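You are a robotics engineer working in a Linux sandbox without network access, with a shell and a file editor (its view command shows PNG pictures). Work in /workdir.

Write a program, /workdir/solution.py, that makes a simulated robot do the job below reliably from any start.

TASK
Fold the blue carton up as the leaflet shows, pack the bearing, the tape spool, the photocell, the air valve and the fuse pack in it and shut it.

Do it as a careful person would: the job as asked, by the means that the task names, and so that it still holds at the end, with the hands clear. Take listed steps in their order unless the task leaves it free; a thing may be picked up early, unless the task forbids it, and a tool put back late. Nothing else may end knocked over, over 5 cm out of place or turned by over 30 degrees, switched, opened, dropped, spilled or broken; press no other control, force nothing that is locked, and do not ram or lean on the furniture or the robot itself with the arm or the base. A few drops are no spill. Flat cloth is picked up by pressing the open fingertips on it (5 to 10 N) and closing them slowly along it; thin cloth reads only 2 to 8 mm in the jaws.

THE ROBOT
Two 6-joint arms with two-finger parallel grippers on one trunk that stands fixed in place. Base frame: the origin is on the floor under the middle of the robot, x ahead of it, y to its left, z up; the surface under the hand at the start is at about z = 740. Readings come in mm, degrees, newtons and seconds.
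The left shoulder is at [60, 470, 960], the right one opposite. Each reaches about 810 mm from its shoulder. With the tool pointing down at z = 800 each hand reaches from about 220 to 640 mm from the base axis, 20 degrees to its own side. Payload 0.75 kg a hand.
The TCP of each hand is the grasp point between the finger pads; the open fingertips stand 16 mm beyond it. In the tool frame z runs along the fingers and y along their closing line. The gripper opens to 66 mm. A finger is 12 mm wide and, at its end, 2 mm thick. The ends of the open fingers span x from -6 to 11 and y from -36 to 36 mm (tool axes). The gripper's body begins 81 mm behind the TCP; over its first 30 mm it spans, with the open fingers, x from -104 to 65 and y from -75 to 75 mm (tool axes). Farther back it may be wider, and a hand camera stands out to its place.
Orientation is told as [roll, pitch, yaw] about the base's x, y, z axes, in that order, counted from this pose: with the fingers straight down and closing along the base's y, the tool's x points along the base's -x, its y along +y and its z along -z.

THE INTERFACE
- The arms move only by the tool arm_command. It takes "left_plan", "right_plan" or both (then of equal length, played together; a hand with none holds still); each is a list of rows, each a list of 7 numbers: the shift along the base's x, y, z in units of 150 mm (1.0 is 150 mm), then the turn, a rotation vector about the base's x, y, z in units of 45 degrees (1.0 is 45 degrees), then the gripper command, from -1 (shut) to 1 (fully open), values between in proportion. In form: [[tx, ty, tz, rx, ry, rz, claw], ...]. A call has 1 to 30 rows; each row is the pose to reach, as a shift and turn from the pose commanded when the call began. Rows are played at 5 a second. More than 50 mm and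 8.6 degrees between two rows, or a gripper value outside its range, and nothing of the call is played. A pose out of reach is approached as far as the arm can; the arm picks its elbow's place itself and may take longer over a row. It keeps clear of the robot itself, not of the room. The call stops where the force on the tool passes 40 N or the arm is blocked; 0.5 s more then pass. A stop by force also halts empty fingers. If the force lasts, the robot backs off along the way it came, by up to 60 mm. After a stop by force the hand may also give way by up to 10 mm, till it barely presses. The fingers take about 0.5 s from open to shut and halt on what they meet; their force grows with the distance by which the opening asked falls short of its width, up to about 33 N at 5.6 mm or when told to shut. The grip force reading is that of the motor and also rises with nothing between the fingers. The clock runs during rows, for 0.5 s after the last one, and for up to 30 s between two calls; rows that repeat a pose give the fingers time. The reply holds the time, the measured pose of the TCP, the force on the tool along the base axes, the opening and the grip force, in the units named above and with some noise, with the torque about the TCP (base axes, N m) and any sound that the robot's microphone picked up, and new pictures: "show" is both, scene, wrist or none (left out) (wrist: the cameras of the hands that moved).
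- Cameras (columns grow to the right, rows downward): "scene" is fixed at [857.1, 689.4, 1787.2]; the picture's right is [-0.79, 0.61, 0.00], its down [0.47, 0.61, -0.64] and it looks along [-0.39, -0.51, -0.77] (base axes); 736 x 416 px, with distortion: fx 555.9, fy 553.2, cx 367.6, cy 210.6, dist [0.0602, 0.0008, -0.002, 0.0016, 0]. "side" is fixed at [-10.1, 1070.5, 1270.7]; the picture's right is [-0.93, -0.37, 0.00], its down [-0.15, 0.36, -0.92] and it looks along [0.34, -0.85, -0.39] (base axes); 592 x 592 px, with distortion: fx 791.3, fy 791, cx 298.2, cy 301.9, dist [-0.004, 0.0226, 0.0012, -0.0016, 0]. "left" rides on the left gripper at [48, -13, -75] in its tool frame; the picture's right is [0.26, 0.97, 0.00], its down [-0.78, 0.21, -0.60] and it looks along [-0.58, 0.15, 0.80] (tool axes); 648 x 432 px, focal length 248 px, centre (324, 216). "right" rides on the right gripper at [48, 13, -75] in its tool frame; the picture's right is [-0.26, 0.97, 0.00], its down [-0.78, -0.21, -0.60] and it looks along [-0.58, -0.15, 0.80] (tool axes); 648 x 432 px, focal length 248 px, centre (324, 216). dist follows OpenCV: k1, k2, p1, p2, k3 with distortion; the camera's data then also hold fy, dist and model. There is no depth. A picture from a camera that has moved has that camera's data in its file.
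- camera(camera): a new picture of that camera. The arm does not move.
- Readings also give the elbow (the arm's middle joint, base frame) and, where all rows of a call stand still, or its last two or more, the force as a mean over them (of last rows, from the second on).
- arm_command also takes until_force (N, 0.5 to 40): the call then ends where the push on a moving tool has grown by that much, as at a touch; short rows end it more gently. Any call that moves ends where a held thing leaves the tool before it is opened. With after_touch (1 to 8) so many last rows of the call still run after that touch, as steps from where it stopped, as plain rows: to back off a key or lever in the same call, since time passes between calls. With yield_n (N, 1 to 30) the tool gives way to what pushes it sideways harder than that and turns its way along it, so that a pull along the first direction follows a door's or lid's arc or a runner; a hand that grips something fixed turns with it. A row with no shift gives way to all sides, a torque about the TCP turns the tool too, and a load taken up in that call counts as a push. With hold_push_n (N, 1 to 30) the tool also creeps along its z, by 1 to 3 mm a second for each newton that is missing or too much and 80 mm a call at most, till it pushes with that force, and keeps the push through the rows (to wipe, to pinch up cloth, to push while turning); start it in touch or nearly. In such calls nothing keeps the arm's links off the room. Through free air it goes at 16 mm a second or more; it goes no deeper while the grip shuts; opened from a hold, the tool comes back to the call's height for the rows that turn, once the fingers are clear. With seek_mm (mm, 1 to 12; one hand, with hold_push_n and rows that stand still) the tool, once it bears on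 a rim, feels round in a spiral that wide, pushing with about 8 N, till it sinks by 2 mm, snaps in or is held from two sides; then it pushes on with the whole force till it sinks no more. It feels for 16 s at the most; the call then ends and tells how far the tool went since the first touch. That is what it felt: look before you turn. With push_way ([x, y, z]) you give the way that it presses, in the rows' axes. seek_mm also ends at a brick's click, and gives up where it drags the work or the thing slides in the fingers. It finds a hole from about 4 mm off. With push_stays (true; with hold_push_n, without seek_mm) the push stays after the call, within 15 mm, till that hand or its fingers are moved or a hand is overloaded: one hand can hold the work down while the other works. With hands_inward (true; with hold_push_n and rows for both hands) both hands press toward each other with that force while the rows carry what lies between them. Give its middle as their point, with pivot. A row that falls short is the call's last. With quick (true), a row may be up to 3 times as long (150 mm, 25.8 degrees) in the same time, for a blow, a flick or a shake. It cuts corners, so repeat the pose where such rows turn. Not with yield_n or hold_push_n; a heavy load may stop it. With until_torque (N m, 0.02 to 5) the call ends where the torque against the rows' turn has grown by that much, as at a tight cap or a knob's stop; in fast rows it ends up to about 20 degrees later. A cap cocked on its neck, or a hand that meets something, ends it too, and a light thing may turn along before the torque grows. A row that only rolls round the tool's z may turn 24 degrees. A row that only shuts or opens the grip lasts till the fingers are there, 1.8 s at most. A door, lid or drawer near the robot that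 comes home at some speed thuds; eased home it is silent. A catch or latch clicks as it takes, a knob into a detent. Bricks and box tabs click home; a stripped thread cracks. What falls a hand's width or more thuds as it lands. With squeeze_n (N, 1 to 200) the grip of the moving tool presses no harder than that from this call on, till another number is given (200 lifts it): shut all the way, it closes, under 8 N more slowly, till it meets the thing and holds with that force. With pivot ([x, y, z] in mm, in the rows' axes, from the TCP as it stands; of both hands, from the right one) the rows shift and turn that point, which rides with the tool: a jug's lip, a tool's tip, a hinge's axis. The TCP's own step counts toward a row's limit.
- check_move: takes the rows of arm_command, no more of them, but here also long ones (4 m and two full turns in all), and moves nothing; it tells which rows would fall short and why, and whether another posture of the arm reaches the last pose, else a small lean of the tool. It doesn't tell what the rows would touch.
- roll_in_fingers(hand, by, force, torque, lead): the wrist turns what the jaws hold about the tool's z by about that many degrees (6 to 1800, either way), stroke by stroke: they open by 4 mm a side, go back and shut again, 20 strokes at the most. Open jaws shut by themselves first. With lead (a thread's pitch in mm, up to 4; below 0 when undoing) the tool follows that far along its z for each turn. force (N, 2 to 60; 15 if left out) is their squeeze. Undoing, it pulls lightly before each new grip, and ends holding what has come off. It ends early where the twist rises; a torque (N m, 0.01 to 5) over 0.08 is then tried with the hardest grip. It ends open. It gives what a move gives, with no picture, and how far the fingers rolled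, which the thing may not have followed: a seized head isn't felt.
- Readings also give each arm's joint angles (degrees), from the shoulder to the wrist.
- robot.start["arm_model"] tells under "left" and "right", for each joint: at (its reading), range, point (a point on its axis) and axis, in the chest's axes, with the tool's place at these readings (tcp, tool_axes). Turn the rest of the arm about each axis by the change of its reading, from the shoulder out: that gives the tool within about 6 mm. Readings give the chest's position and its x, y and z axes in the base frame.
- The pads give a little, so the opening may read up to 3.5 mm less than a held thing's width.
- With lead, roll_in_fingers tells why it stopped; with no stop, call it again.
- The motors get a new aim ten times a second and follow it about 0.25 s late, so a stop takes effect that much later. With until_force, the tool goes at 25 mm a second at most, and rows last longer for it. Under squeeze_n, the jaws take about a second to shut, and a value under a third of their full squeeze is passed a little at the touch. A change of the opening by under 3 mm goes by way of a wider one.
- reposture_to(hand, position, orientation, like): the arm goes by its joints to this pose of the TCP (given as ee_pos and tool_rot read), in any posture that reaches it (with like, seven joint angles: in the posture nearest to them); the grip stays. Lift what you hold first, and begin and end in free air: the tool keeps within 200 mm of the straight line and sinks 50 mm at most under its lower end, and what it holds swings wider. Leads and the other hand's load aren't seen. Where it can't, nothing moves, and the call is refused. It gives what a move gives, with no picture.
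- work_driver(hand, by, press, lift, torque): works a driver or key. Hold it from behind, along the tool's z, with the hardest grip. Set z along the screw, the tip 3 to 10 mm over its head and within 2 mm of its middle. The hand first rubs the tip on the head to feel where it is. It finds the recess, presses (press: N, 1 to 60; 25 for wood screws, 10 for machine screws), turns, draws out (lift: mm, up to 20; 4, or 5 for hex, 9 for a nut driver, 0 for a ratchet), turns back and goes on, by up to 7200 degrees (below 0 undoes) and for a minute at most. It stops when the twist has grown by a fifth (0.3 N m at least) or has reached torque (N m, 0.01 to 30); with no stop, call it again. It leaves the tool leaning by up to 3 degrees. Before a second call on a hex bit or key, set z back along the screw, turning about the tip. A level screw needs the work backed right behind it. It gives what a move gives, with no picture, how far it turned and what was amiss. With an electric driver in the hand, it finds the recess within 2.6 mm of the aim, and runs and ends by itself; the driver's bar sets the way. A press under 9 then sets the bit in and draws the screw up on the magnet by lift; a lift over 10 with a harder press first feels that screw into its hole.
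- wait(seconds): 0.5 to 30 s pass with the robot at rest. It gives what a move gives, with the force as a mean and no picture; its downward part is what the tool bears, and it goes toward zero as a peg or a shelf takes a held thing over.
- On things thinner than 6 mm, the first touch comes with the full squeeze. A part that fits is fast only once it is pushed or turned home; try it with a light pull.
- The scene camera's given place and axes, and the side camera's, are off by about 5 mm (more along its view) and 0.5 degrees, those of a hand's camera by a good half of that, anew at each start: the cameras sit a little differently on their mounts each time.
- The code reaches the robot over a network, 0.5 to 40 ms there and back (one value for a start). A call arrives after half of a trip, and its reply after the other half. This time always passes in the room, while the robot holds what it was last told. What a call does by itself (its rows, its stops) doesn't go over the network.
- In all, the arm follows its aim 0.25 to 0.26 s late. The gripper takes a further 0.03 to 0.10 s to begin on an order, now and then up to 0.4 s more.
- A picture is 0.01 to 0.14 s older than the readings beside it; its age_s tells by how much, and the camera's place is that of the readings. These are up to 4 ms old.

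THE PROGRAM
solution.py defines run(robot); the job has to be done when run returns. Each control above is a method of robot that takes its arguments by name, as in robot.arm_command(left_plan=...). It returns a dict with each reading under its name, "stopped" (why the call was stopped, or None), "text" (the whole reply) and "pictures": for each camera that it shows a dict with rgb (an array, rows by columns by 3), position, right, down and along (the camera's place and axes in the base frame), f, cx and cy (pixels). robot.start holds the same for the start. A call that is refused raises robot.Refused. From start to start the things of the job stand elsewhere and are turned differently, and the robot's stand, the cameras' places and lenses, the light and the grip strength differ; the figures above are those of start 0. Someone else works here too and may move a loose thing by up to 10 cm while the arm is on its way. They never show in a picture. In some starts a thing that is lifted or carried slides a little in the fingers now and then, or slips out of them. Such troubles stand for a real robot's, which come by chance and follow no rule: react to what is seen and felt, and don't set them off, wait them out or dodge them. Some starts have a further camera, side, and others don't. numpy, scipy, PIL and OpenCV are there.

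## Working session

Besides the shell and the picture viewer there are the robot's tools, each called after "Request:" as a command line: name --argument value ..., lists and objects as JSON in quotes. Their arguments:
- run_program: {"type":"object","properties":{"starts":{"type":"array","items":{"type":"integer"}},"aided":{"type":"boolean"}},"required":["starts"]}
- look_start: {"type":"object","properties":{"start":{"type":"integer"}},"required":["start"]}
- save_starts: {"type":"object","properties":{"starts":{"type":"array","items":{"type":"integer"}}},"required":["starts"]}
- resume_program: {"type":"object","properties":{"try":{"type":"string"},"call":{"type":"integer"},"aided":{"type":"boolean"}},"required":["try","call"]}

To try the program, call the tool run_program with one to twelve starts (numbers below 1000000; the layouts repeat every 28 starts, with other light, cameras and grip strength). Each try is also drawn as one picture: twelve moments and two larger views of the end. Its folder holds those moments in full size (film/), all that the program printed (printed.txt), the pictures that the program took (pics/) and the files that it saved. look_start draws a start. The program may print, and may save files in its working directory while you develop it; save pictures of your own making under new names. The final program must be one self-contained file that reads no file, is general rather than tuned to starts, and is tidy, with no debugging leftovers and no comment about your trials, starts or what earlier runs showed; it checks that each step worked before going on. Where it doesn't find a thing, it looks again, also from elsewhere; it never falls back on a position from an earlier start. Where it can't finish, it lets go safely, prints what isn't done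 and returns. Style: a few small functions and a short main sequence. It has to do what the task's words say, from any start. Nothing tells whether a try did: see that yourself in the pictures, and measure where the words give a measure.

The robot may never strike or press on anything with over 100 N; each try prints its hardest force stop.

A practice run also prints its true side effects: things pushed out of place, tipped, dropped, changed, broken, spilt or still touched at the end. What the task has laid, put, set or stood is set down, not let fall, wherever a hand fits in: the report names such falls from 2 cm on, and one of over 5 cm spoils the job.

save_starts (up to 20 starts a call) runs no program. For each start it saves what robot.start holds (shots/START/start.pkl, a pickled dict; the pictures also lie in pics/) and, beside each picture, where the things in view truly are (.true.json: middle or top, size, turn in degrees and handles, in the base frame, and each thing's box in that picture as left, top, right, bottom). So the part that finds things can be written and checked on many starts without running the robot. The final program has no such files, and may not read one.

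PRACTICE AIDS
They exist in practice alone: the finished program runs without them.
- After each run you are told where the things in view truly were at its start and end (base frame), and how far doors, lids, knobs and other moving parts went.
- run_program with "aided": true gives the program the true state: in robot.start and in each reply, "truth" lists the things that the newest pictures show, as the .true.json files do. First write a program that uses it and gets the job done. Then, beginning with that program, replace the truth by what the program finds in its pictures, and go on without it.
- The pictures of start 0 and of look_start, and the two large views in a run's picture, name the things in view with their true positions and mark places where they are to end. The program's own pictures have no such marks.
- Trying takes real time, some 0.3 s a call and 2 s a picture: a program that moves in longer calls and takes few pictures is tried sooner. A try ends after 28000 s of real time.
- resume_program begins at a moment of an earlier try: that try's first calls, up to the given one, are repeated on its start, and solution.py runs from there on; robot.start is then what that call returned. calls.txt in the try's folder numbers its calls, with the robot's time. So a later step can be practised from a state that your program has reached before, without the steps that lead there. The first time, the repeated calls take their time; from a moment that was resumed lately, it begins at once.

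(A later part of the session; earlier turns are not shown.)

```bash
cd /workdir && cat src/e_job.py src/f_main.py
```

```text
def on_lid(wall, lid, along_lid, flap=0, along_flap=0):
    """A point on the outside of the lid or its flap, with the creases at these angles."""
    return (81.6 * Y + 1.5 * Z + 48.1 * arc(Y, Z, wall) + along_lid * arc(Y, Z, wall + lid)
            + along_flap * arc(Y, Z, wall + lid + flap) + 1.5 * arc(Y, Z, wall + lid + flap - 90))


def lid_tip(wall, lid):
    """Where a fingertip lies behind the end of the lid."""
    return on_lid(wall, lid, 154) + Z - 18 * arc(Y, Z, max(wall + lid, 48))


class Job(Packer):
    """The folding. Each step looks first and does what is still missing, so it can be repeated."""

    def slide(self, goal):
        """Cage the flat blank between the hands in opposite notches, and move it. The fingers shut to come free."""
        self.clear_room()
        pairs = [{self.front: np.array([100.0 * sign, -144, 0]), self.back: np.array([-116.0 * sign, 143, 0])}
                 for sign in (1, -1)]
        notches = min(pairs, key=lambda pair: max(arm.strain(self.at(p)) for arm, p in pair.items()))
        for arm, p in notches.items():
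            self.hover(arm, p + 80 * Z, arm.trailing(self.at(p)), bow=0)
        self.look(*self.arms, moved=4)
        starts = {arm: p * [1.15, 1.06, 0] + Z for arm, p in notches.items()}
        for arm, p in starts.items():
            self.move(arm, p + 19 * Z, R=arm.trailing(self.at(p)), gap=10, rows=4)
        for arm, height in self.touch(starts).items():
            notches[arm][2] = height
            arm.to(arm.tip() + Z, push=0 * Z, rows=2)
            self.move(arm, notches[arm], rows=4)
        for pose in np.linspace(self.pose, goal, int(abs(goal - self.pose) @ [1, 1, 3] / 12) + 3)[1:]:
            self.place(pose)
            for arm, p in notches.items():
                way = unit(p - self.local(arm.aim()[0]))
                self.move(arm, p, 2 * way - unit(p) - 3 * Z, R=arm.trailing(self.at(p)), step=12)
        self.play()
        for arm, p in notches.items():
            arm.to(arm.tip(), gap=0, push=0 * Z, rows=3)
            self.move(arm, p * [1.1, 1.04, 0] + 15 * Z, rows=3)
            self.move(arm, p + 80 * Z)
            arm.to(gap=OPEN, rows=2)
        self.look(*self.arms, moved=8)

    def pull(self, goal):
        """Move the carton by its near side, once that stands."""
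        arm, p = self.front, 97 * X - 20 * Y + 25 * Z
        self.park(self.back)
        self.play(free=True)
        self.hover(arm, p, self.tool(15 * Y, Y), 40)
        arm.to(gap=0, rows=3)
        self.play()
        self.place(goal)
        self.move(arm, p, R=self.tool(15 * Y, Y), step=12)
        arm.to(rows=2)
        arm.to(gap=OPEN, rows=3)
        self.rise(arm, 110)
        self.look(arm, moved=8)

    def centre(self, forward=0):
        """Bring the carton to where both hands reach it."""
        for _ in range(4):
            if np.linalg.norm((self.pose - self.work_pose(forward)) / [10, 16, 4.2]) < 1:
                return
            (self.slide if self.carton["near side"] < 60 else self.pull)(self.work_pose(forward))
        raise Failed("the carton does not come along")

    def sweep(self, arm, hinge, out, width, top, bite, misses=0):
        """Turn a panel up with one fingertip, which bites on its cut edge or, with no bite, gets under it."""
        edge, slack, gap = hinge + width * out + Z, 0 * Z, min(OPEN, 11 / abs(arm.aim()[1][2, 1]))
        bite = min(bite + 2.5 * misses, 24)
        self.move(self.other(arm), push=-max(16, bite) * Z)
        self.move(arm, edge + 6 * out + 20 * Z, gap=gap)
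        edge[2] = self.touch({arm: edge + 6 * out})[arm]
        if edge[2] < -0.5 and misses % 2:  # beyond the table's rim, which may keep the fingertip off the card
            edge[2] = 3.5
        if bite:
            self.shove(arm, edge, -3 * Z - bite * out, rows=5)
            self.shove(arm, edge, -1.5 * Z - bite * out, rows=2)
            self.play()
            slack = self.local(arm.tip()) - edge
        else:
            edge[2] += 2.5
            self.move(arm, edge + 6 * out, 0 * Z, rows=2)

        def tip(angle):
            past = np.interp(angle, [50, 90], [0, 1])
            return (edge + slack * max(0, 1 - angle / 90) - width * out + 1.5 * past * arc(out, Z, angle - 90)
                    + (width - (4 * past if bite else 10)) * arc(out, Z, angle))
        for angle in [*range(0, 24, 4), *np.linspace(24, top, (top - 24) // 7 + 1)]:
            biting = np.interp(angle, [45, 85, 110], [bite, -2, 0])
            self.shove(arm, tip(angle), 220 / width * min(1, angle / 13) * arc(Z, -out, min(angle, 155))
                       - biting * arc(out, Z, angle), gap=np.interp(angle, [50, 100], [gap, min(gap, 30)]))
        self.peek()
        for force in range(12, 33, 4):
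            if top > 150 and arm.force < 34 and self.local(arm.tip())[2] > edge[2] + 13:
                self.move(arm, push=force * arc(Z, -out, 160), rows=2)
                self.peek()
        self.move(arm, push=-biting / 2 * arc(out, Z, top))
        for angle in (0.8 * top, 0.65 * top, 0.5 * top):
            self.shove(arm, tip(angle), 0 * Z)
        self.move(arm, tip(0.5 * top) + 15 * out)

    def fold(self, hinge, out, width, R, top, wanted, bite):
        """Pry the panel watched up and bend it over, until it springs back no farther than to the angle wanted."""
        for tries in range(8):
            self.hover(self.back, hinge + (width - 50) * out + 90 * Z, R, out=out)
            view = self.view(self.back)
            self.move(self.back, hinge + (width + 6) * out + 72 * Z)
            self.look(self.back, moved=3, earlier=[view])
            names = list(self.watched[0])
            angle = sum(self.carton[name] for name in names)
            if angle >= wanted:
                return
            if angle > 8:
                self.sweep(self.back, hinge, out, width, top, bite * (angle < 40))
            else:
                self.sweep(self.back, hinge, out, width, 45, bite, tries)
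            self.carton[names[0]] = wanted if angle > 8 else 12
        raise Failed(f"the {names[0]} does not stay up")

    def side_tool(self, arm, out):
        return self.tool(-8 * out + (22 if out[0] > 0 else 40) * self.inward(arm), self.inward(arm))

    def hold_base(self, arm):
        self.centre()
        if arm.push.any():
            return
        self.park(self.other(arm))
        self.play(free=True)
        if arm is self.front:
            self.hold(arm, 24 * Y - 10 * X, 42 * Y + 8 * X, Y)
        else:
            self.hold(arm, 40 * Y, -40 * Y, -Y)

    def fold_sides(self):
        for where, out in SIDES:
            self.hold_base(self.front)
            self.watched = [{where + " side": range(0, 109, 6)}, {where + " front ear": range(-60, 13, 6)},
                            {where + " back ear": range(-60, 13, 6)}]
            self.fold(96.5 * out + 54 * Y, out, 48.2, self.side_tool(self.back, out), top=152, wanted=76, bite=16)

    def fold_ear(self, arm, where, out):
        end, name = -self.inward(arm), f"{where} {'front' if arm is self.front else 'back'} ear"
        self.watched = [{where + " side": range(54, 103, 8), name: range(-60, 115, 6)}]

        def tip(angle):
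            return 97 * out + 78.3 * end + 46 * arc(end, -out, angle) + 3 * arc(out, end, angle) + 11 * Z
        for _ in range(4):
            self.hover(arm, tip(0) - 30 * out + 65 * Z, self.side_tool(arm, out), out=out)
            self.look(arm)
            if self.carton[name] > 70:
                return
            start = max(self.carton[name] - 35, -70)
            self.move(arm, tip(start) + 60 * Z)
            self.move(arm, tip(start))
            for angle in np.linspace(start, 163, int((163 - start) / 10)):
                self.move(arm, tip(angle), 1.5 * arc(-out, -end, angle), gap=np.interp(angle, [90, 130], [OPEN, 20]))
            self.play()
            for angle in np.linspace(163, 75, 6):
                self.move(arm, tip(angle), 0 * Z)
            self.carton[name] = 85
        raise Failed(f"the {name} does not stay in")

    def right_sides(self):
        """Push the sides upright, or their ears would stand in the way of the front wall's top."""
        arm, self.watched = self.front, [{where + " side": range(60, 97, 4)} for where, _ in SIDES]
        for force, least in ((2.5, 85), (4, 80), (5, 70)):
            for where, out in SIDES[::-1]:
                self.hover(arm, 135 * out - 30 * Y + 34 * Z, self.side_tool(arm, out), out=out)
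                self.shove(arm, 97 * out - 30 * Y + 36 * Z, -force * out, step=10)
                self.peek()
                self.shove(arm, 120 * out - 30 * Y + 40 * Z, 0 * Z)
                self.carton[where + " side"] = 90
            self.look_from_front()
            if min(self.carton["near side"], self.carton["far side"]) > least:
                return
        raise Failed("the sides do not stay upright")

    def fold_ears(self, end):
        arm = getattr(self, end)
        for where, out in SIDES[::-1]:
            self.hold_base(self.other(arm))
            self.fold_ear(arm, where, out)

    def wall_tool(self, lean):
        return self.tool(lean * Y - 4 * X, -X)

    def stroke(self, finger, *path):
        """Lead the inner or outer fingertip across the front wall by rows of y, z, lean, gap and push in y and z."""
        y, z, lean, gap = path[0]
        self.hover(self.front, np.array([-45, y, z]), self.wall_tool(lean), gap, finger)
        for y, z, lean, gap, *push in path[1:]:
            self.shove(self.front, [-45, y, z], np.r_[0, push], R=self.wall_tool(lean), gap=gap, step=12, rows=2)

    def raise_wall(self):
        self.stroke(-Y, (-198, 6, 40, 66), (-179, 7, 40, 66, 2, 0), (-172, 27, 40, 66, 2, 1), (-160, 51, 40, 66, 2, 1),
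                    (-140, 70, 40, 66, 2, 1), (-112, 82, 35, 40, 3, 1), (-76, 82, 30, 40, 3, 0),
                    (-125, 78, 30, 66, 0, 0), (-195, 85, 30, 66, 0, 0))
        self.carton["front wall"] = 48

    def roll_wall(self):
        """The inner finger tips the wall over the ears while the outer one keeps it upright. It presses close to the
        upper crease, or the inner crease would take all the bending, and then strokes the wall down."""
        self.stroke(Y, (-170, 62, 36, 0), (-124, 78, 44, 40, 1, 0), (-88, 80, 48, 66, 3, 0), (-66, 77, 48, 66, 6, -2),
                    (-48, 69, 46, 55, 5, -4), (-60, 61, 44, 33, 4, -5), (-65, 50, 42, 25, 4, -15), (-65, 50, 42, 25, 4, -15),
                    (-50, 54, 32, 40, 2, -4), (-44, 40, 20, 45, 0, -7), (-50, 26, 8, 37, -2, -6), (-57, 17, 0, 32, -3, -3),
                    (-58, 8, -10, 36, -3, 0))

    def latch_wall(self):
        """One hand pinches the foot of the doubled wall and rocks the tabs into their slots. It eases off while the
        other hand presses them home."""
        front, back = self.front, self.back
        self.use(front, front.aim()[1])
        for lean in (-10, 0, -10, 0):
            self.move(front, [-45, -78, 8], -2 * Y, R=self.wall_tool(lean), gap=0, rows=4)
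        self.peek()
        if 5 < front.width < 16:
            self.hold(back, np.array([68, -70, 48]), -32 * X - 14 * Y, -Y)
            for force in (22, 26, 30):
                self.move(back, push=-force * Z, rows=3)
                front.to(gap=0, push=0 * Z, rows=3)
                front.to(gap=10, rows=12)
                self.peek()
                if self.clicks:
                    break
            self.move(back, push=0 * Z)
            self.move(back, [85, -60, 80])
            self.move(back, [85, 60, 90], step=40)
            self.peek()
        front.to(gap=OPEN, push=0 * Z, rows=3)

    def fold_front(self):
        for tries in range(8):
            if self.clicks:
                self.watched = []
                self.carton["front wall"] = self.carton["wall top"] = self.carton["inner wall"] = 90
                return self.look_from_front()
            self.hold_base(self.back)
            self.watched = [{"front wall": range(0, 61, 3), "wall top": [*range(0, 31, 5), 45, 85, 100]}]
            self.hover(self.front, -200 * Y + 80 * Z, self.wall_tool(22), out=-Y)
            self.look(self.front, moved=3)
            if 2 * self.carton["front wall"] + self.carton["wall top"] < 12:
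                self.sweep(self.front, -131 * Y, -Y, 51.7, 55, 14, tries)
                self.carton["wall top"] = 12
            else:
                self.right_sides()
                self.raise_wall()
                self.roll_wall()
                self.latch_wall()
        raise Failed("the tabs do not click home")

    def hold_lid(self):
        self.hold(self.front, 205 * Y, 44 * Y - 8 * X, Y)

    def hold_tray(self):
        self.park(self.back)
        self.play(free=True)
        self.hold(self.front, -10 * Y, 30 * Y + 6 * X, -X)
        self.watched = [{"lid": range(0, 25, 3), "back wall": range(0, 49, 4)}, {"flap": range(0, 91, 6)}]

    def fold_wings(self):
        self.park(self.back)
        self.hold_lid()
        for where, out in SIDES:
            self.watched = [{where + " wing": range(0, 121, 6)}]
            self.fold(92 * out + 254 * Y, out, 39.4, self.tool(-8 * out - 33 * Y, -Y), top=175, wanted=78, bite=18)

    def fold_flap(self):
        """The flap is too stiff to be pried up: tip the whole lid, and press it down again with a finger under the flap."""
        for _ in range(3):
            self.hold_tray()
            self.fold(129.7 * Y, Y, 192.7, self.tool(-45 * Y, -X), top=45, wanted=8, bite=8)
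            if self.carton["flap"] > 45:
                return
            self.move(self.back, 335 * Y + 8 * Z, gap=0)
            self.move(self.back, 305 * Y + 3 * Z)
            self.move(self.back, push=-4 * Y - 5 * Z, rows=2)
            self.play()
            self.hold_lid()
            self.move(self.back, push=0 * Z)
            self.sweep(self.back, 282.9 * Y, Y, 39.5, top=130, bite=0)
            self.carton["flap"] = 65
        raise Failed("the flap does not stay up")

    def slope(self):
        return self.carton["back wall"] + self.carton["lid"]

    def raise_back(self):
        """Get under the tipped lid, and stand the back wall up by it."""
        arm = self.back
        if not self.front.push.any():
            self.hold_tray()
        del self.watched[1:]
        for _ in range(4):
            self.park(arm)
            self.look(arm)
            slope = self.slope()
            if slope > 28:
                self.watched = []
                return
            self.hover(arm, 330 * Y + 75 * Z, self.tool(-45 * Y, -X), out=Y, bow=0)
            self.move(arm, lid_tip(0, slope) + 30 * Y, gap=0)
            for wall in np.linspace(0, 90, 14):
                push = 1.5 * arc(Z, -Y, wall + 25) - np.interp(wall, [10, 40], [5, 0]) * arc(Y, Z, wall + 15)
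                self.shove(arm, lid_tip(wall, min(30, slope + wall)), push, rows=1 if wall else 3, step=30)
            self.play()
            for wall in np.linspace(90, 20, 8):
                self.shove(arm, lid_tip(wall, 5 + wall / 4), 0 * Z, step=30)
            self.move(arm, 330 * Y + 75 * Z)
            self.carton["back wall"], self.carton["lid"] = 30, 13
        raise Failed("the back wall does not come up")

    def shut_lid(self):
        front, back = self.front, self.back
        self.watched = any_slope = [{"back wall": range(0, 91, 5), "lid": range(0, 96, 5)}]
        self.park(back)
        self.look_from_front()
        self.hold(front, -80 * Y + 48 * Z - 60 * X, 52 * Y - 5 * X, Y, 9)
        if self.slope() < 28:
            self.raise_back()
        self.hover(back, 325 * Y + 90 * Z, self.tool(-42 * Y, -X), 0, -Y)
        self.move(back, 20 * X + lid_tip(20, 10))
        for wall, lid in np.linspace((35, 14), (75, 45), 8):
            self.move(back, 20 * X + lid_tip(wall, lid), arc(Z, -Y, wall + lid), step=30)
        for wall, lid, r in np.linspace((80, 52, 130), (87, 64, 55), 6):
            self.move(back, 20 * X + on_lid(wall, lid, r), 150 / r * arc(Z, -Y, wall + lid), step=30)
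        self.play()
        self.move(back, 20 * X + on_lid(88, 66, 42), R=self.tool(-17 * Y, -X))
        self.move(back, gap=OPEN, rows=5)
        self.move(back, R=self.tool(-34 * Y, -X), rows=2)
        self.move(back, 20 * X + on_lid(88, 66, 53))
        self.peek()  # dev
        self.move(front, push=0 * Z)
        self.move(front, -110 * Y + 85 * Z - 60 * X)
        self.carton["back wall"], self.carton["lid"] = 88, 72
        self.hover(front, on_lid(88, 70, 153.2, 60, 20) - 25 * Y, self.tool(45 * Y, -X), 0)
        self.move(back, 20 * X + on_lid(88, 72, 55), R=self.tool(-30 * Y, -X), rows=2)
        self.watched = any_slope
        self.peek()  # dev
        for flap in range(60, 111, 10):
            self.move(front, on_lid(88, 72, 153.2, flap, 20), (flap - 60) / 6 * arc(Y, Z, 250 + flap))
        self.peek()  # dev
        for lid in range(74, 83, 2):
            self.move(front, on_lid(88, lid, 153.2, 182 - lid, 20))
            self.move(back, 20 * X + on_lid(88, lid, 55), R=self.tool((lid - 102) * Y, -X))
        self.peek()  # dev
        self.move(front, -95 * Y + 70 * Z, 0 * Z, rows=3)
        self.play()
        self.move(back, 20 * X + on_lid(90, 91, 55), -10 * Z, R=self.tool(-15 * Y, -X), rows=4)
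        self.peek()  # dev
        self.move(front, -95 * Y + 95 * Z)
        self.move(front, -55 * Y + 95 * Z)
        self.move(front, -55 * Y + 50 * Z, -8 * Z)
        self.play()
        self.rise(back, 120)
        self.play()
        self.carton["lid"], self.carton["flap"] = 93, 87
        self.park(back)
        self.park(front)
        self.look(front, moved=6)
        if self.slope() < 176:
            raise Failed("the lid has sprung open")

    def steps(self):
        return ([("clear room for the blank", self.clear_room), ("bring the blank within reach", self.centre),
                 ("fold the sides up", self.fold_sides)]
                + [(f"fold the {end} ears in", functools.partial(self.fold_ears, end)) for end in ("back", "front")]
                + [("fold the front wall over them", self.fold_front),
                   ("pull the tray forward", lambda: self.centre(65)),
                   ("fold the lid's wings", self.fold_wings), ("fold the lid's flap", self.fold_flap),
                   ("fold the back wall up", self.raise_back)]
                + [(f"pack the {part.name}", functools.partial(self.pack, part)) for part in self.parts]
                + [("shut the lid", self.shut_lid)])


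def attempt(job, name, step):
    """Try a step a few times. After a failure or a stop, let go and look at everything again."""
    for _ in range(TRIES):
        try:
            if job.lost:
                job.survey()
            step()
            return True
        except (Failed, job.robot.Refused) as why:
            print(f"Could not {name}: {why}")
            job.lost = True
        finally:
            if job.lost:
                job.let_go()
    return False


def run(robot):
    job = Job(robot)
    steps = job.steps()
    while steps and attempt(job, *steps[0]):
        steps.pop(0)
    print("Not done: " + ", ".join(name for name, _ in steps) if steps else "The carton is packed and shut.")
```

```bash
cd /workdir && cat src/b_see.py src/b_things.py
```

```text
def grid(*axes):
    return np.stack(np.meshgrid(*axes, indexing="ij"), -1).astype(float)


def along(line, step):
    """Points spaced along a polyline, clear of its corners, and the direction at each."""
    pairs = [(a + unit(b - a) * s, unit(b - a)) for a, b in zip(line, line[1:])
             for s in np.arange(step / 2, np.linalg.norm(b - a) - step / 3, step)]
    return np.array(pairs).transpose(1, 0, 2)


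def sample(image, pixels):
    return map_coordinates(image, [pixels[..., 1], pixels[..., 0]], order=1, output=float)


class View:
    """A picture with its camera, and which of its pixels are carton blue, and which table or cut card."""

    def __init__(self, reply, arm=None):
        picture = reply["pictures"][arm.name if arm else "scene"]
        self.arm, self.joints = arm, arm and arm.joints
        self.position = np.array(picture["position"], float)
        self.axes = np.array([picture[key] for key in ("right", "down", "along")], float).T
        self.lens = np.array([[picture["f"], 0, picture["cx"]], [0, picture.get("fy", picture["f"]), picture["cy"]], Z])
        rgb = cv2.undistort(picture["rgb"], self.lens, np.array(picture.get("dist", np.zeros(5)), float))
        self.rgb = cv2.GaussianBlur(rgb.astype(np.float32), (0, 0), 0.7) + 8
        red, _, blue = self.rgb.transpose(2, 0, 1)
        lit = (red > 1.08 * blue) & (red > 85)
        self.table = np.median(self.rgb[lit], 0) if lit.any() else np.array([180, 165, 140])
        self.tint, self.blue = blue - red, blue > 1.45 * red
        self.warm = self.tint < 0.23 * (self.table[2] - self.table[0])

    def shades(self):
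        """The colours as shares of the table's colour, with the carton and the hand's own fingers painted out."""
        hidden = binary_opening(self.blue, iterations=2) | (self.arm.fingers if self.arm else False)
        return np.where(binary_dilation(hidden, iterations=4)[..., None], 0.85, self.rgb / self.table).astype(np.float32)

    def true(self):
        return self.arm.true_view(self, self.arm.error)

    def project(self, points):
        p = (points - self.position) @ self.axes @ self.lens.T
        return p[..., :2] / np.maximum(p[..., 2:], 1e-3)

    def rays(self, pixels):
        return np.insert(pixels, 2, 1, -1) @ np.linalg.inv(self.lens).T @ self.axes.T

    def lift(self, pixels, height):
        """The points, so high above the table, that these pixels show."""
        rays = self.rays(pixels)
        return self.position + rays * (TABLE + height - self.position[2]) / np.minimum(rays[..., 2:], -1e-3)

    def normals(self, points, tangents):
        return unit(self.project(points + tangents) - self.project(points)) @ [[0, -1], [1, 0]]

    def blue_ends(self, pixels, normals, reach):
        """How far along each normal the blue ends, and whether it does."""
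        steps = np.arange(-reach - 2, reach + 3)
        line = pixels[:, None] + steps[:, None] * normals[:, None]
        tint, blue, warm = (sample(image, line) for image in (self.tint, self.blue, self.warm))
        steps, drop = steps[2:-2], np.maximum(tint[:, 1:-3] - tint[:, 3:-1], 0.01)
        score = drop * (blue[:, :-4] > 0.5) * (warm[:, 4:] > 0.5) / (1 + 2 * abs(steps) / reach)
        drop = drop ** 2 * (abs(steps - steps[score.argmax(1), None]) <= 2)
        return drop @ steps / drop.sum(1), score.max(1) > 0


def camera_shift(view, brightest):
    """How far the hand's camera sits from its given place, by the outline of the open fingers."""
    p, R = view.arm.chain(view.joints)[2:]
    light = np.log(np.clip(brightest, 60, 130))
    finger = np.array([[-4.9, 33, -4], [-1.2, 33, 16.3], [8.4, 33, 16.3], [8.4, 34.9, 16.3], [13.2, 41.8, -4]])
    points, tangents = np.hstack([along(finger, 2), along(finger[::-1] * [1, -1, 1], 2)]) @ R.T
    across, best = view.normals(p + points, tangents), 0 * Z
    for step, width in ((1.2, 2.5), (0.2, 1)):
        def contrast(shifts):
            pixels = view.project(p + points - (shifts @ R.T)[:, None])
            return (sample(light, pixels + width * across) - sample(light, pixels - width * across)).sum(1)
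        best = best_of(contrast, best + step * grid(*[range(-9, 10)] * 3))
    return best


def blank():
    """The carton's panels: name, parent and outline in the flat blank. An outline begins and ends on its crease."""
    middle = [("base", "base", [[96.5, -81.6], [96.5, 81.6]]),
              ("front wall", "base", [[96.5, -81.6], [96.5, -129.6]]),
              ("wall top", "front wall", [[94.5, -129.6], [93.9, -136.3]]),
              ("inner wall", "wall top", [[93.9, -136.3], [91.1, -182.7], [71.6, -182.7], [69.1, -185.7],
                                          [38.5, -185.7], [36.1, -182.7]]),
              ("back wall", "base", [[96.5, 81.6], [96.5, 129.7]]),
              ("lid", "back wall", [[92, 129.7], [92, 282.9]]),
              ("flap", "lid", [[86.8, 282.9], [74.9, 322.4]])]
    panels = [(name, parent, half + [[-x, y] for x, y in half[::-1]]) for name, parent, half in middle]
    for where, sign in (("near", 1), ("far", -1)):
        panels += [(f"{where} {name}", parent, np.array(outline) * [sign, 1]) for name, parent, outline in (
            ("side", "base", [[96.5, -78.3], [144.7, -78.3], [144.7, 78.3], [96.5, 78.3]]),
            ("front ear", where + " side", [[100, -78.3], [100, -138], [133, -138], [142.8, -118], [142.8, -78.3]]),
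            ("back ear", where + " side", [[100, 78.3], [100, 135], [132.3, 135], [142.5, 115], [142.5, 78.3]]),
            ("wing", "lid", [[92, 136.7], [105.5, 142.2], [118, 156], [131.4, 180.6], [131.4, 261], [92, 276.5]]))]
    return [(name, parent, np.insert(np.array(outline, float), 2, 1.5, 1)) for name, parent, outline in panels]


class Carton:
    """The carton's shape in its own frame, and the edges that a camera sees of it."""

    def __init__(self):
        self.names, parents, self.outlines = zip(*blank())
        self.parents, self.angles = [self.names.index(name) for name in parents], np.zeros(len(parents))
        self.labels, self.hinges, rims = np.full((700, 700), -1, np.int16), [], []
        for i, outline in enumerate(self.outlines):
            cv2.fillPoly(self.labels, [np.round(outline[:, :2] + 350).astype(np.int32)], i)
            axis = unit(outline[0] - outline[-1])
            sense = np.sign(np.cross(axis, outline.mean(0) - outline[0])[2])
            self.hinges.append(axis * sense)
            points, tangents = along(np.vstack([outline, outline[:1]]), 4)
            rims.append((np.full(len(points), i), points, tangents * sense))
        self.owner, self.points, self.tangents = map(np.concatenate, zip(*rims))
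        self.cut = self.panel_at(self.points + 2 * np.cross(self.tangents, Z)) < 0

    def __getitem__(self, name):
        return self.angles[self.names.index(name)]

    def __setitem__(self, name, angle):
        self.angles[self.names.index(name)] = angle

    def panel_at(self, points):
        column, row = np.clip(np.round(points[..., :2] + 350), 0, 699).astype(int).T
        return self.labels[row, column].T

    def family(self, names):
        """Which panels are these or hang on them, apart from the ears, which bend easily."""
        family = np.isin(self.names, names)
        for i, parent in enumerate(self.parents):
            family[i] |= family[parent] and not self.names[i].endswith(" ear")
        return family

    def frames(self, angles):
        R, t = np.tile(np.eye(3), (len(angles), 1, 1)), np.zeros((len(angles), 3))
        for i, (parent, outline) in enumerate(zip(self.parents[1:], self.outlines[1:]), 1):
            R[i] = R[parent] @ turn(self.hinges[i] * angles[i])
            t[i] = t[parent] + (R[parent] - R[i]) @ outline[0]
        return R, t

    def bent(self, points, owner, angles):
        R, t = self.frames(angles)
        return np.einsum("nab,nb->na", R[owner], points) + t[owner]

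    def top(self):
        points = self.bent(self.points, self.owner, self.angles)
        return points[points[:, 2].argmax()] * [0, 1, 1]

    def hits(self, eye, rays):
        """For each panel and ray, at what multiple of the ray they meet."""
        depths = []
        for i, (R, t) in enumerate(zip(*self.frames(self.angles))):
            start, ways = (eye - t) @ R, rays @ R
            depth = (1.5 - start[2]) / (ways[:, 2] + 1e-9)
            depths.append(np.where((depth > 0) & (self.panel_at(start + depth[:, None] * ways) == i), depth, np.inf))
        return np.array(depths)

    def edges(self, view, chosen=slice(None)):
        """Where the blue should end in a view: points of the flat blank, their panels, pixels and outward normals."""
        owner = self.owner[chosen]
        R, t = (frame[owner] for frame in self.frames(self.angles))
        eye = np.einsum("na,nab->nb", view.position - t, R) - self.points[chosen]
        flat = self.points[chosen] + 1.5 * np.sign(eye) * Z
        points = self.bent(flat, owner, self.angles)
        pixels = view.project(points)
        normals = view.normals(points, np.einsum("nab,nb->na", R, self.tangents[chosen]))
        normals *= -np.sign(eye[:, 2:] * np.linalg.det(view.axes))
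        cut = self.cut[chosen] & ((unit(eye) * np.cross(self.tangents[chosen], Z)).sum(1) > 0.3)
        free = np.isinf(self.hits(view.position, view.rays(pixels + 4 * normals)).min(0))
        seen = (cut | free) & (self.hits(view.position, points - view.position).min(0) > 0.98)
        return flat[seen], owner[seen], pixels[seen], normals[seen]

    def agreement(self, view, chosen=slice(None)):
        """How many points of the edges the picture bears out, less those that it contradicts."""
        _, _, pixels, normals = self.edges(view, chosen)
        off, found = view.blue_ends(pixels, normals, 8)
        line = pixels[:, None] + np.arange(-8, 9)[:, None] * normals[:, None]
        plain = np.maximum(sample(view.blue, line).min(1), sample(view.warm, line).min(1))
        return (found / (1 + (off / 6) ** 2) - plain).sum()

    def measure(self, views, ranges):
        """Set the creases named to those of their angles that agree best with the views."""
        chosen = self.family(list(ranges))[self.owner]
        creases = [self.names.index(name) for name in ranges]
        before, trials, scores = self.angles[creases], grid(*ranges.values()).reshape(-1, len(ranges)), []
        for trial in trials:
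            self.angles[creases] = trial
            sunk = max(0, -4 - self.bent(self.points, self.owner, self.angles)[chosen, 2].min())
            scores.append(sum(self.agreement(view, chosen) for view in views) - abs(trial - before).sum() / 50 - 3 * sunk)
        self.angles[creases] = trials[np.argmax(scores)]


def posed(points, poses):
    """The points of a thing on the table, for each of its poses (x, y, yaw)."""
    flat = (points[:, 0] + 1j * points[:, 1]) * np.exp(1j * np.radians(poses[:, 2:])) + poses[:, :1] + 1j * poses[:, 1:2]
    return np.stack([flat.real, flat.imag, 0 * flat.real + TABLE + points[:, 2]], -1)


def best_of(score, trials):
    trials = trials.reshape(-1, 3)
    return trials[np.concatenate([score(part) for part in np.array_split(trials, len(trials) // 3000 + 1)]).argmax()]


def find_carton(carton, views):
    """The pose at which the carton, folded as it is, has the most blue inside its cut edges and table outside."""
    rim = np.flatnonzero(carton.cut)[::5]
    points = np.vstack([carton.bent(carton.points[rim] + out * np.cross(carton.tangents[rim], Z), carton.owner[rim],
                                    carton.angles) for out in (-12, 12)])

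    def score(poses):
        blue = sum(sample(view.blue - 1.0 * view.warm, view.project(posed(points, poses))) for view in views)
        return blue @ np.repeat([1, -1], len(rim))
    rough = [best_of(score, grid(range(270, 560, 16), range(-290, 300, 16), range(yaw - 84, yaw + 85, 8))) for yaw in (0, 180)]
    fine = np.array([best_of(score, pose + grid(range(-16, 17, 4), range(-20, 21, 4), range(-6, 7, 2))) for pose in rough])
    return best_of(score, fine)


def carton_frame(pose):
    """Origin and axes of the carton's frame: X toward the robot, Y toward the lid, Z up from the table."""
    R = turn(Z * pose[2])
    return np.array([*pose[:2], TABLE]), R * [-np.sign(R[0, 0]), 1, 1]


class Tracker(Rig):
    """Keeps one estimate of the arms' errors and the carton's pose and creases, corrected by each picture."""

    def __init__(self, robot):
        super().__init__(robot)
        self.carton, self.watched = Carton(), []
        arm = [1, 1, 1, 2.5, 2.5, 2.5, 5, 5, 3, .5, .5, 2, 2, .5, .4, .8, .3, .3, .3]
        self.doubt = np.diag(np.r_[arm, arm, np.full(18, 0.05)] ** 2)
        self.place([400, 0, 180])

    def place(self, pose, wobble=0 * Z):
        self.pose = np.array(pose, float)
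        origin, self.axes = carton_frame(self.pose)
        self.origin = origin - wobble
        self.front, self.back = self.arms if self.axes[1, 1] < 0 else self.arms[::-1]

    def state(self):
        return np.r_[self.arms[0].error, self.arms[1].error, self.pose, self.carton.angles, np.zeros(6)]

    def placed(self, view, state):
        """A hand's view in the carton's frame."""
        origin, axes = carton_frame(state[38:41])
        view = view.arm.true_view(view, state[19 * self.arms.index(view.arm):][:19], state[56:])
        view.position, view.axes = (view.position - origin) @ axes, axes.T @ view.axes
        return view

    def measure(self, views):
        for ranges in self.watched:
            self.carton.measure([self.placed(view, self.state()) for view in views], ranges)

    def fit(self, view, moved):
        """Fit the estimate to a view, if that shows the carton, which may have moved so far."""
        carton, x, x0 = copy.copy(self.carton), self.state(), self.state()
        creases = 6 * np.isin(carton.names, sum(map(list, self.watched), [])) + (abs(carton.angles) > 5)
        doubt = np.diag(np.r_[np.zeros(38), moved, moved, moved / 3, creases, [0.8] * 3, [0.2] * 3] ** 2)
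        doubt[:56, :56] += self.doubt
        prior = np.linalg.inv(doubt)
        for reach in (40, 30, 20, 14, 9, 6, 4, 4)[0 if doubt.diagonal()[[4, 23, 40]].max() > 2 else 2:]:
            flat, owner, pixels, normals = carton.edges(self.placed(view, x))
            off, found = view.blue_ends(pixels, normals, reach)
            if found.sum() < 15:
                self.stats = int(found.sum()), 0, x[56:]  # dev
                return False
            J = approx_fprime(x, lambda x: (self.placed(view, x).project(carton.bent(flat, owner, x[41:56]))
                                            * normals).sum(1), 1e-4)
            weighed = J.T * found / (1 + (4 * off / reach) ** 2) / (0.7 + reach / 4) ** 2
            x = x + np.linalg.solve(prior + weighed @ J, weighed @ off - prior @ (x - x0))
            carton.angles = x[41:56]
        self.stats = int(found.sum()), round(carton.agreement(self.placed(view, x))), x[56:]  # dev
        if carton.agreement(self.placed(view, x)) < 0.5 * found.sum():
            return False
        self.arms[0].error, self.arms[1].error, self.carton.angles = x[:19], x[19:38], x[41:56]
        self.doubt = np.linalg.inv(prior + weighed @ J)[:56, :56]
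        self.place(x[38:41], x[56:59])
        return True


def hues(shades):
    """Colours on a scale on which hue counts for more than brightness, and glare not at all."""
    light = np.log(shades)
    grey = light.mean(2, keepdims=True)
    return cv2.GaussianBlur((3 * (light - grey) + 0.4 * np.minimum(grey, 0)).astype(np.float32), (0, 0), 0.6)


def likeness(image, stencil):
    """At each place, the mean of how well the pattern and how well the colours match."""
    misfit = cv2.matchTemplate(image, stencil, cv2.TM_SQDIFF) / (stencil ** 2).sum()
    return (cv2.matchTemplate(image, stencil, cv2.TM_CCOEFF_NORMED) + 1 - misfit) / 2


class Part:
    """A part to pack. Its top is told by patches: x, radius or half sizes, and colour in percent of the table's."""

    def __init__(self, name, size, slot, *patches):
        self.name, self.slot, self.patches = name, np.array(slot, float), patches
        self.length, self.width, self.height = size
        self.round, self.place, self.yaw, self.packed = self.length == self.width, None, 0, False

    def where(self):
        if self.place is None:
            raise Failed(f"the {self.name} is not to be seen")
        return self.place

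    def stencil(self, yaw, step, n):
        x, y = np.moveaxis(grid(*[range(-n * step - step // 2, n * step + step // 2 + 1)] * 2) @ turn(Z * yaw)[:2, :2], 2, 0)
        colours = np.full((*x.shape, 3), 85.0)
        for middle, half, colour in self.patches:
            if np.isscalar(half):
                colours[np.hypot(x - middle, y) < half] = colour
            else:
                colours[(abs(x - middle) < half[0]) & (abs(y) < half[1])] = colour
        return hues(cv2.resize(colours / 100, (2 * n + 1,) * 2, interpolation=cv2.INTER_AREA))

    def scores(self, view, middle, half, step, yaws):
        """A grid of places about the middle, and how like the part the view is at each place and yaw."""
        n = int((self.length / 2 + 9) / step)
        places = grid(*(m + step * np.arange(-h // step - n, h // step + n) for m, h in zip(middle, half)), middle[2:])[:, :, 0]
        pixels = view.project(places + self.height * Z).astype(np.float32)
        top = hues(cv2.remap(view.shades, pixels, None, cv2.INTER_LINEAR, borderValue=(0.85, 0.85, 0.85)))
        scores = np.dstack([likeness(top, self.stencil(yaw, step, n)) for yaw in (yaws[:1] if self.round else yaws)])
        scores *= 0.6 + 0.4 * unit(view.position - places[n:-n, n:-n])[..., 2:]
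        return places[n:-n, n:-n], scores

    def find(self, views, others, middle, half=(140, 140)):
        """Note the place and yaw, away from the other parts, at which the best few views agree on the part."""
        places, scores = zip(*(self.scores(view, middle, half, 3, range(0, 360, 20)) for view in views))
        near = np.array([maximum_filter(score.max(2), 7) + score.max(2) / 100 for score in scores])
        support = np.sort(near, 0)[-3:].mean(0)
        for other in others:
            if other is not self and other.place is not None:
                support[np.linalg.norm(places[0] - other.place, axis=2) < 30] = 0
        i, j = np.unravel_index(support.argmax(), support.shape)
        best = near[:, i, j].argmax()
        yaw = 20 * maximum_filter(scores[best], (7, 7, 1))[i, j].argmax()
        places, scores = self.scores(views[best], places[0][i, j], (15, 15), 1, range(yaw - 16, yaw + 17, 2))
        i, j, k = np.unravel_index(scores.argmax(), scores.shape)
        self.score = scores.max()  # dev
        self.place, self.yaw = places[i, j] if scores.max() > 0.45 else None, yaw - 16 + 2 * k
        return self.place is not None


def parts():
    steel, black, port = (72, 76, 88), (33, 35, 42), (54, 49, 40)
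    return [Part("bearing", (47, 47, 18), (5, -27, 0),
                 (0, 23.5, steel), (0, 18.5, (38, 42, 51)), (0, 13, steel), (0, 9, (28, 28, 28))),
            Part("tape spool", (54, 54, 18), (-54, -23, 14), (0, 27, (100, 36, 38)), (0, 12, (48, 40, 42))),
            Part("photocell", (72, 32, 19), (57, -27, 90),
                 (30, (6, 4), steel), (0, (24, 16), (118, 105, 32)), (0, (17, 7), (60, 61, 50))),
            Part("air valve", (78, 26, 21), (-39, 38, 0),
                 (-14, (25, 13), (92, 97, 113)), (25, (14, 13), black), (-26, 6, port), (-4, 6, port)),
            Part("fuse pack", (60, 40, 19), (40, 36, 0), (0, (31, 20), (38, 70, 51)))]
```

```bash
cd /workdir && cat src/d_pack.py; cat mk.sh sm.sh lg.sh an.sh; cat dev/aided.py dev/all.py dev/j1.py
```

```text
class Packer(Hands):
    """Finds the things, and moves the parts."""

    def __init__(self, robot):
        super().__init__(robot)
        self.parts, self.surveys, self.covered_before = parts(), 0, {}

    def look_round(self):
        """Views of the table from several places of both hands, and from other places the next time."""
        views, extra, shift = [], self.carton.top()[2] / 2, np.array([[0, 0, 0], [20, 50, 0], [-10, 20, 20]])[self.surveys % 3]
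        self.surveys += 1
        for arm in self.arms:
            self.repose(arm, np.array([390, 220 * arm.side, TABLE + 260]))
        for p, lean, facing in (([400, 230, 250], 0 * X, X), ([500, 290, 230], 12 * X, X),
                                ([370, 290, 230], -18 * X, X), ([420, 200, 170 + extra], -8 * X - 20 * Y, -Y),
                                ([350, 150, 160 + extra], 10 * X + 10 * Y, X - Y)):
            for arm in self.arms:
                mirror = np.array([1, arm.side, 1])
                self.use(arm, DOWN)
                arm.fly((p + shift) * mirror + TABLE * Z, tool_axes(lean * mirror, facing * mirror), OPEN)
                arm.to()
            reply = self.play(free=True, show="wrist")
            views += [View(reply, arm) for arm in self.arms]
        return views

    def survey(self):
        """Find the carton and the parts afresh."""
        views = self.look_round()
        scene = View(self.robot.camera(camera="scene"))
        for i, arm in enumerate(self.arms):
            if arm.fingers is None:
                brightest = np.max([np.where(view.blue, 160, view.rgb.max(2)) for view in views[i::2]], 0)
                arm.fingers, arm.error[13:16] = brightest < 0.55 * np.percentile(brightest, 80), camera_shift(views[i], brightest)
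        self.place(find_carton(self.carton, [scene] + [view.true() for view in views[4:8]]))
        self.doubt[38:41, 38:41] += np.diag([15, 15, 3]) ** 2
        self.measure(views)
        if sum(self.fit(view, 0) for view in views) < 3:
            raise Failed("the carton is not to be seen")
        views, known = [scene] + [view.true() for view in views], [part for part in self.parts if part.packed]
        for part in self.parts:
            if not part.packed and part.find(views, known, (480, 0, TABLE), (300, 620)):
                known.append(part)
        self.lost = False

    def let_go(self):
        """Put back what a hand still holds, and draw both hands back."""
        for arm in self.arms:
            arm.halt()
        for arm in self.arms:
            with contextlib.suppress(Failed, self.robot.Refused):
                if arm.picked_at and arm.width > 12:
                    p, R = arm.picked_at
                    self.hover(arm, self.local(p) + 60 * Z, R, 0, bow=0)
                    self.play()
                    arm.to(p)
                    self.play(until_force=12)
            with contextlib.suppress(Failed, self.robot.Refused):
                arm.picked_at, arm.gap = None, arm.width
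                arm.to(gap=min(OPEN, arm.width + 10), rows=3)
                arm.by(-70 * arm.aim()[1][:, 2])
                self.rise(arm, max(120, self.carton.top()[2] + 20))
                self.play()
            arm.halt()

    def arm_for(self, part):
        return self.arms[int(part.where()[1] < 0)]

    def is_far(self, part):
        return np.linalg.norm(self.arm_for(part).outward(part.place)) > 590

    def spot(self, part):
        """Bring a hand over the part, wherever that lies by now, and return that arm."""
        for _ in range(4):
            arm, place = self.arm_for(part), part.place
            facing = unit(arm.outward(place))
            if not part.round:
                facing = arc(X, Y, part.yaw) * np.sign(arc(X, Y, part.yaw) @ facing)
            R = tool_axes(arm.lean_for(place), facing)
            self.hover(arm, self.local(place - 70 * R[:, 2]), R)
            if not part.find([self.view(arm).true()], self.parts, place):
                break
            askew = 0 if part.round else abs(np.cross(facing, arc(X, Y, part.yaw))[2])
            if np.linalg.norm(part.place - place) < 8 and askew < 0.08:
                return arm
        raise Failed(f"the {part.name} is not to be seen")

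    def lower(self, arm, p):
        """Bring the fingertips down to p, unless the hand comes to rest on something."""
        arm.to(p + 7 * Z, step=10)
        self.play()
        free = arm.tip()[2] < p[2] + 12
        arm.to(p if free else arm.tip())
        arm.to()
        return free

    def pick(self, arm, part, R):
        gap = min(OPEN, part.width + 18)
        low = 3.5 + abs(R[2, 1]) * gap / 2
        self.use(arm, R)
        arm.to(part.place + (low + 24) * Z, R, gap)
        if not self.lower(arm, part.place + low * Z):
            raise Failed(f"the fingers do not get down beside the {part.name}")
        arm.to(gap=0, rows=3)
        self.play()
        arm.picked_at = arm.aim()
        self.check_grip(arm, part)
        return low

    def check_grip(self, arm, part):
        if arm.width < 12:
            raise Failed(f"the {part.name} is not in the fingers")

    def put(self, arm, p, R):
        """Set what the hand holds down at p, and draw the open hand back."""
        self.move(arm, p + 45 * Z)
        self.play()
        p = p + (arm.aim()[0] - arm.tip()) * [1, 1, 0] @ self.axes
        self.move(arm, p + 24 * Z)
        self.lower(arm, self.at(p))
        arm.picked_at = None
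        arm.to(gap=min(OPEN, arm.width + 8))
        arm.to(rows=2)
        arm.to(self.at(p) - 75 * R[:, 2], step=15)
        arm.to(gap=OPEN, rows=2)

    def work_pose(self, forward=0):
        """Where both hands reach the carton, or so much toward its front from there."""
        return np.array([401, self.front.side * (10 + forward), 180 * round(self.pose[2] / 180)])

    def room(self, places):
        """How far places are from the blank on its way to the work pose, from where the raised lid hinders a hand,
        and from where a hand lies low behind the flap."""
        card = np.insert(np.argwhere(self.carton.labels.T >= 0)[::50] - 350, 2, 0, 1)
        way = posed(card, np.linspace(self.pose, self.work_pose(), 6))
        return np.min([KDTree(points).query(places)[0] - 5 * i for i, points in enumerate(way)]
                      + [np.linalg.norm(places[..., :2] - self.work_pose(-back)[:2], axis=-1) - radius
                         for back, radius in ((158, 205), (375, 28))], 0)

    def set_aside(self, arm, part):
        """Move the part under this hand to the nearest free place that is easy to reach."""
        places = grid(range(330, 510, 15), arm.side * np.arange(250, 480, 15), [TABLE]).reshape(-1, 3)
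        cost = np.linalg.norm(places - part.place, axis=1) + 2000 * (self.room(places) < part.length / 2 + 15)
        for other in self.parts:
            if other is not part:
                cost += 20 * np.maximum(0, 100 - np.linalg.norm(places - other.where(), axis=1))
        low = self.pick(arm, part, arm.aim()[1])
        swing = turn(-1.5 * arm.side * np.linalg.norm(arm.lean_for(part.place)) * Z)
        p, R = self.local(places[cost.argmin()] + low * Z), swing @ arm.aim()[1]
        self.hover(arm, p + 45 * Z, R, 0, bow=0)
        self.put(arm, p, R)
        if not part.find([self.view(arm).true()], self.parts, self.at(p)):
            raise Failed(f"the {part.name} is not where it was put")

    def clear_room(self):
        for part in sorted(self.parts, key=lambda part: -self.room(part.where())):
            if self.room(part.place) < part.length / 2 or self.is_far(part):
                self.set_aside(self.spot(part), part)

    def carry_in(self, part):
        self.park(self.other(self.arm_for(part)))
        arm = self.spot(part)
        if self.is_far(part):
            self.set_aside(arm, part)
            arm = self.spot(part)
        x, y, yaw = part.slot
        p, facing = np.array([x, 4 + y * self.front.side, 6.5]), unit(-arm.aim()[1][:, 0] * [1, 1, 0])
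        lean = np.interp(np.linalg.norm(arm.outward(self.at(p))), [560, 600, 655], [0, 16, 30])
        sense = 1 if np.linalg.norm(arm.outward(part.place)) > 440 + 1.3 * lean else -1
        self.pick(arm, part, tool_axes(sense * lean * facing, facing))
        facing = arc(-X, self.inward(arm), yaw)
        R = self.tool(lean * facing, sense * facing)
        self.hover(arm, p + 68 * Z, R, 0, bow=0)
        self.play()
        self.look(self.other(arm))
        self.check_grip(arm, part)
        self.put(arm, p, R)
        self.play()
        part.place = self.at(p * [1, 1, 0])

    def pack(self, part):
        """Put the part in the tray. It is there once more of the floor is covered."""
        for _ in range(3):
            self.park(self.back)
            self.play(free=True)
            view = self.look_from_front(moved=4)
            floor = view.project(self.at(grid(range(-88, 89), range(-70, 71), [15])))
            covered = sample(~view.blue & ~view.arm.fingers, floor).sum()
            part.packed = covered > self.covered_before.setdefault(part.name, covered) + 500
            if part.packed:
                return
            self.carry_in(part)
        raise Failed(f"the {part.name} is not in the carton")
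cd /workdir; if [ -n "$2" ]; then python3 tools/st.py $2 $3 > dev/state.py; echo "RESUME = 1" >> dev/state.py; else echo "RESUME = 0" > dev/state.py; fi
cat src/*.py dev/aided.py dev/state.py dev/$1.py dev/harness.py > solution.py; python3 tools/mock.py ${S:-3} 2>&1 | grep -v '\^^\|^Trace' | tail -14 | cut -c1-170
cd /workdir; for d in runs/$1_*; do echo "== $d"; grep "STEP\|^Could\|GAVE\|DONE\|Error\|^clock" $d/out.txt | awk '/STEP/{printf "%s@%s ",$3,$1;next}{print substr($0,1,130)}'; done; date
cd /workdir; grep -v " fit \|look_round\|so far\|FIND" runs/$1_start$2/out.txt | awk -v a=${3:-0} -v b=${4:-9999} '{if ($1+0>0) n=$1+0; if (n>=a && n<=b) print}' | cut -c1-${5:-150} | sed 's/-0\([, ]\)/0\1/g'
cd /workdir; awk -v a=${3:-0} -v b=${4:-9999} '$1+0>=a && $1+0<=b && /=/ {s="";for(i=3;i<=NF;i++) if($i~/=/) s=s" "$i; printf "%s%s%s;", $1, substr($2,1,2), s} /STEP/ && $1+0>=a && $1+0<=b {print ""}' runs/$1_start$2/out.txt | grep .

I = lambda v: ','.join(f'{x:.0f}' for x in v)
short = lambda n: ''.join(w[0] for w in n.split())
def tname(n): return 'blue carton '+n.replace('wing','lid wing').replace('flap','lid flap')
class DevJob(Job):
    step = 0
    def peek(s): s.play(show='none' if s.robot.mock else 'wrist')
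    def peek2(s): s.back.to(); s.peek()
    def true_angle(s, n):
        a, b = ('right', 'left') if s.front.side > 0 else ('left', 'right')
        return s.robot.T.get(tname(n.replace('near', a).replace('far', b)), {}).get('now', np.nan)
    def fit(s, view, moved):
        if s.robot.mock: return True
        ok = super().fit(view, moved); t = s.robot.T.get('blue carton')
        e = I(np.r_[s.pose[:2]-t['centre'][:2], wrap(s.pose[2]-t['yaw'])]) if t else ''
        print(s.robot.n, 'FIT' if moved else 'fit', view.arm.name[0], 'ok' if ok else 'BAD', s.stats[:2], 'pose', I(s.pose), 'err', e, 'wob', I(s.stats[2][:3]), *(f'{short(n)} {s.carton[n]:.0f}/{s.true_angle(n):.0f}' for r in s.watched for n in r))
        return ok
_find = Part.find
def mockup(job):
    g = run.__globals__; T = job.robot.T
    class V:
        def __init__(s, r, arm=None): s.arm = arm
        def true(s): return s
        blue = np.zeros((9, 9), bool); rgb = np.ones((9, 9, 3))
        def project(s, p): return p[..., :2]
    def find(p, *a):
        if p.place is None: p.place, p.yaw = np.r_[T[p.name]['centre'][:2], TABLE], T[p.name]['yaw']
        elif (f := sys._getframe(1)).f_code.co_name == 'set_aside': p.place = np.r_[job.at(f.f_locals['p'])[:2], TABLE]
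        return True
    def measure(s, views):
        for n in s.watched[0] if s.watched else ():
            if 'ear' not in n and n != 'back wall' and s.carton[n] < 14: s.carton[n] += 7 if len(s.watched[0]) < 3 else 3
    import geo; x, y, a = geo.flatpose(T); a = np.degrees(a)
    g.update(View=V, camera_shift=lambda *a: 0*Z, find_carton=lambda *k: np.array([x, y, (a+90) % 360-90])); Part.find = find; Tracker.measure = measure
    import itertools; cnt = itertools.count(0, 1000); g['sample'] = lambda *a: np.array(next(cnt))
    def boom(s, why): raise SystemExit('FAILED '+str([(f.name,f.lineno) for f in traceback.extract_stack() if 'solution' in f.filename][4:-1])+why)
    Failed.__init__ = boom
def logfind(job):
    def find(p, *a):
        ok = _find(p, *a); t = job.robot.T.get(p.name)
        print(job.robot.n, 'FIND', p.name, ok, f'{p.score:.2f}', *((I(p.place[:2]), *(('err', I((p.place-t['centre'])[:2]), 'yaw', I([wrap(2*(p.yaw-t['yaw']))/2*(not p.round)]), 'z', t['foot_top_z'], t['tilt']) if t else ())) if ok else ()))
        return ok
    Part.find = find
def go(j, last=99, first=None):
    (mockup if j.robot.mock else logfind)(j)
    for j.step, (name, step) in list(enumerate(j.steps()))[j.step if first is None else first:last+1]:
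        print(j.robot.n, 'STEP', j.step, name, j.robot.last['clock'])
        if not attempt(j, name, step): return print('GAVE UP')
    print('DONE')
TRIES = 3
def main(j): go(j)
TRIES = 1
def main(j): go(j, 99, 7)
```

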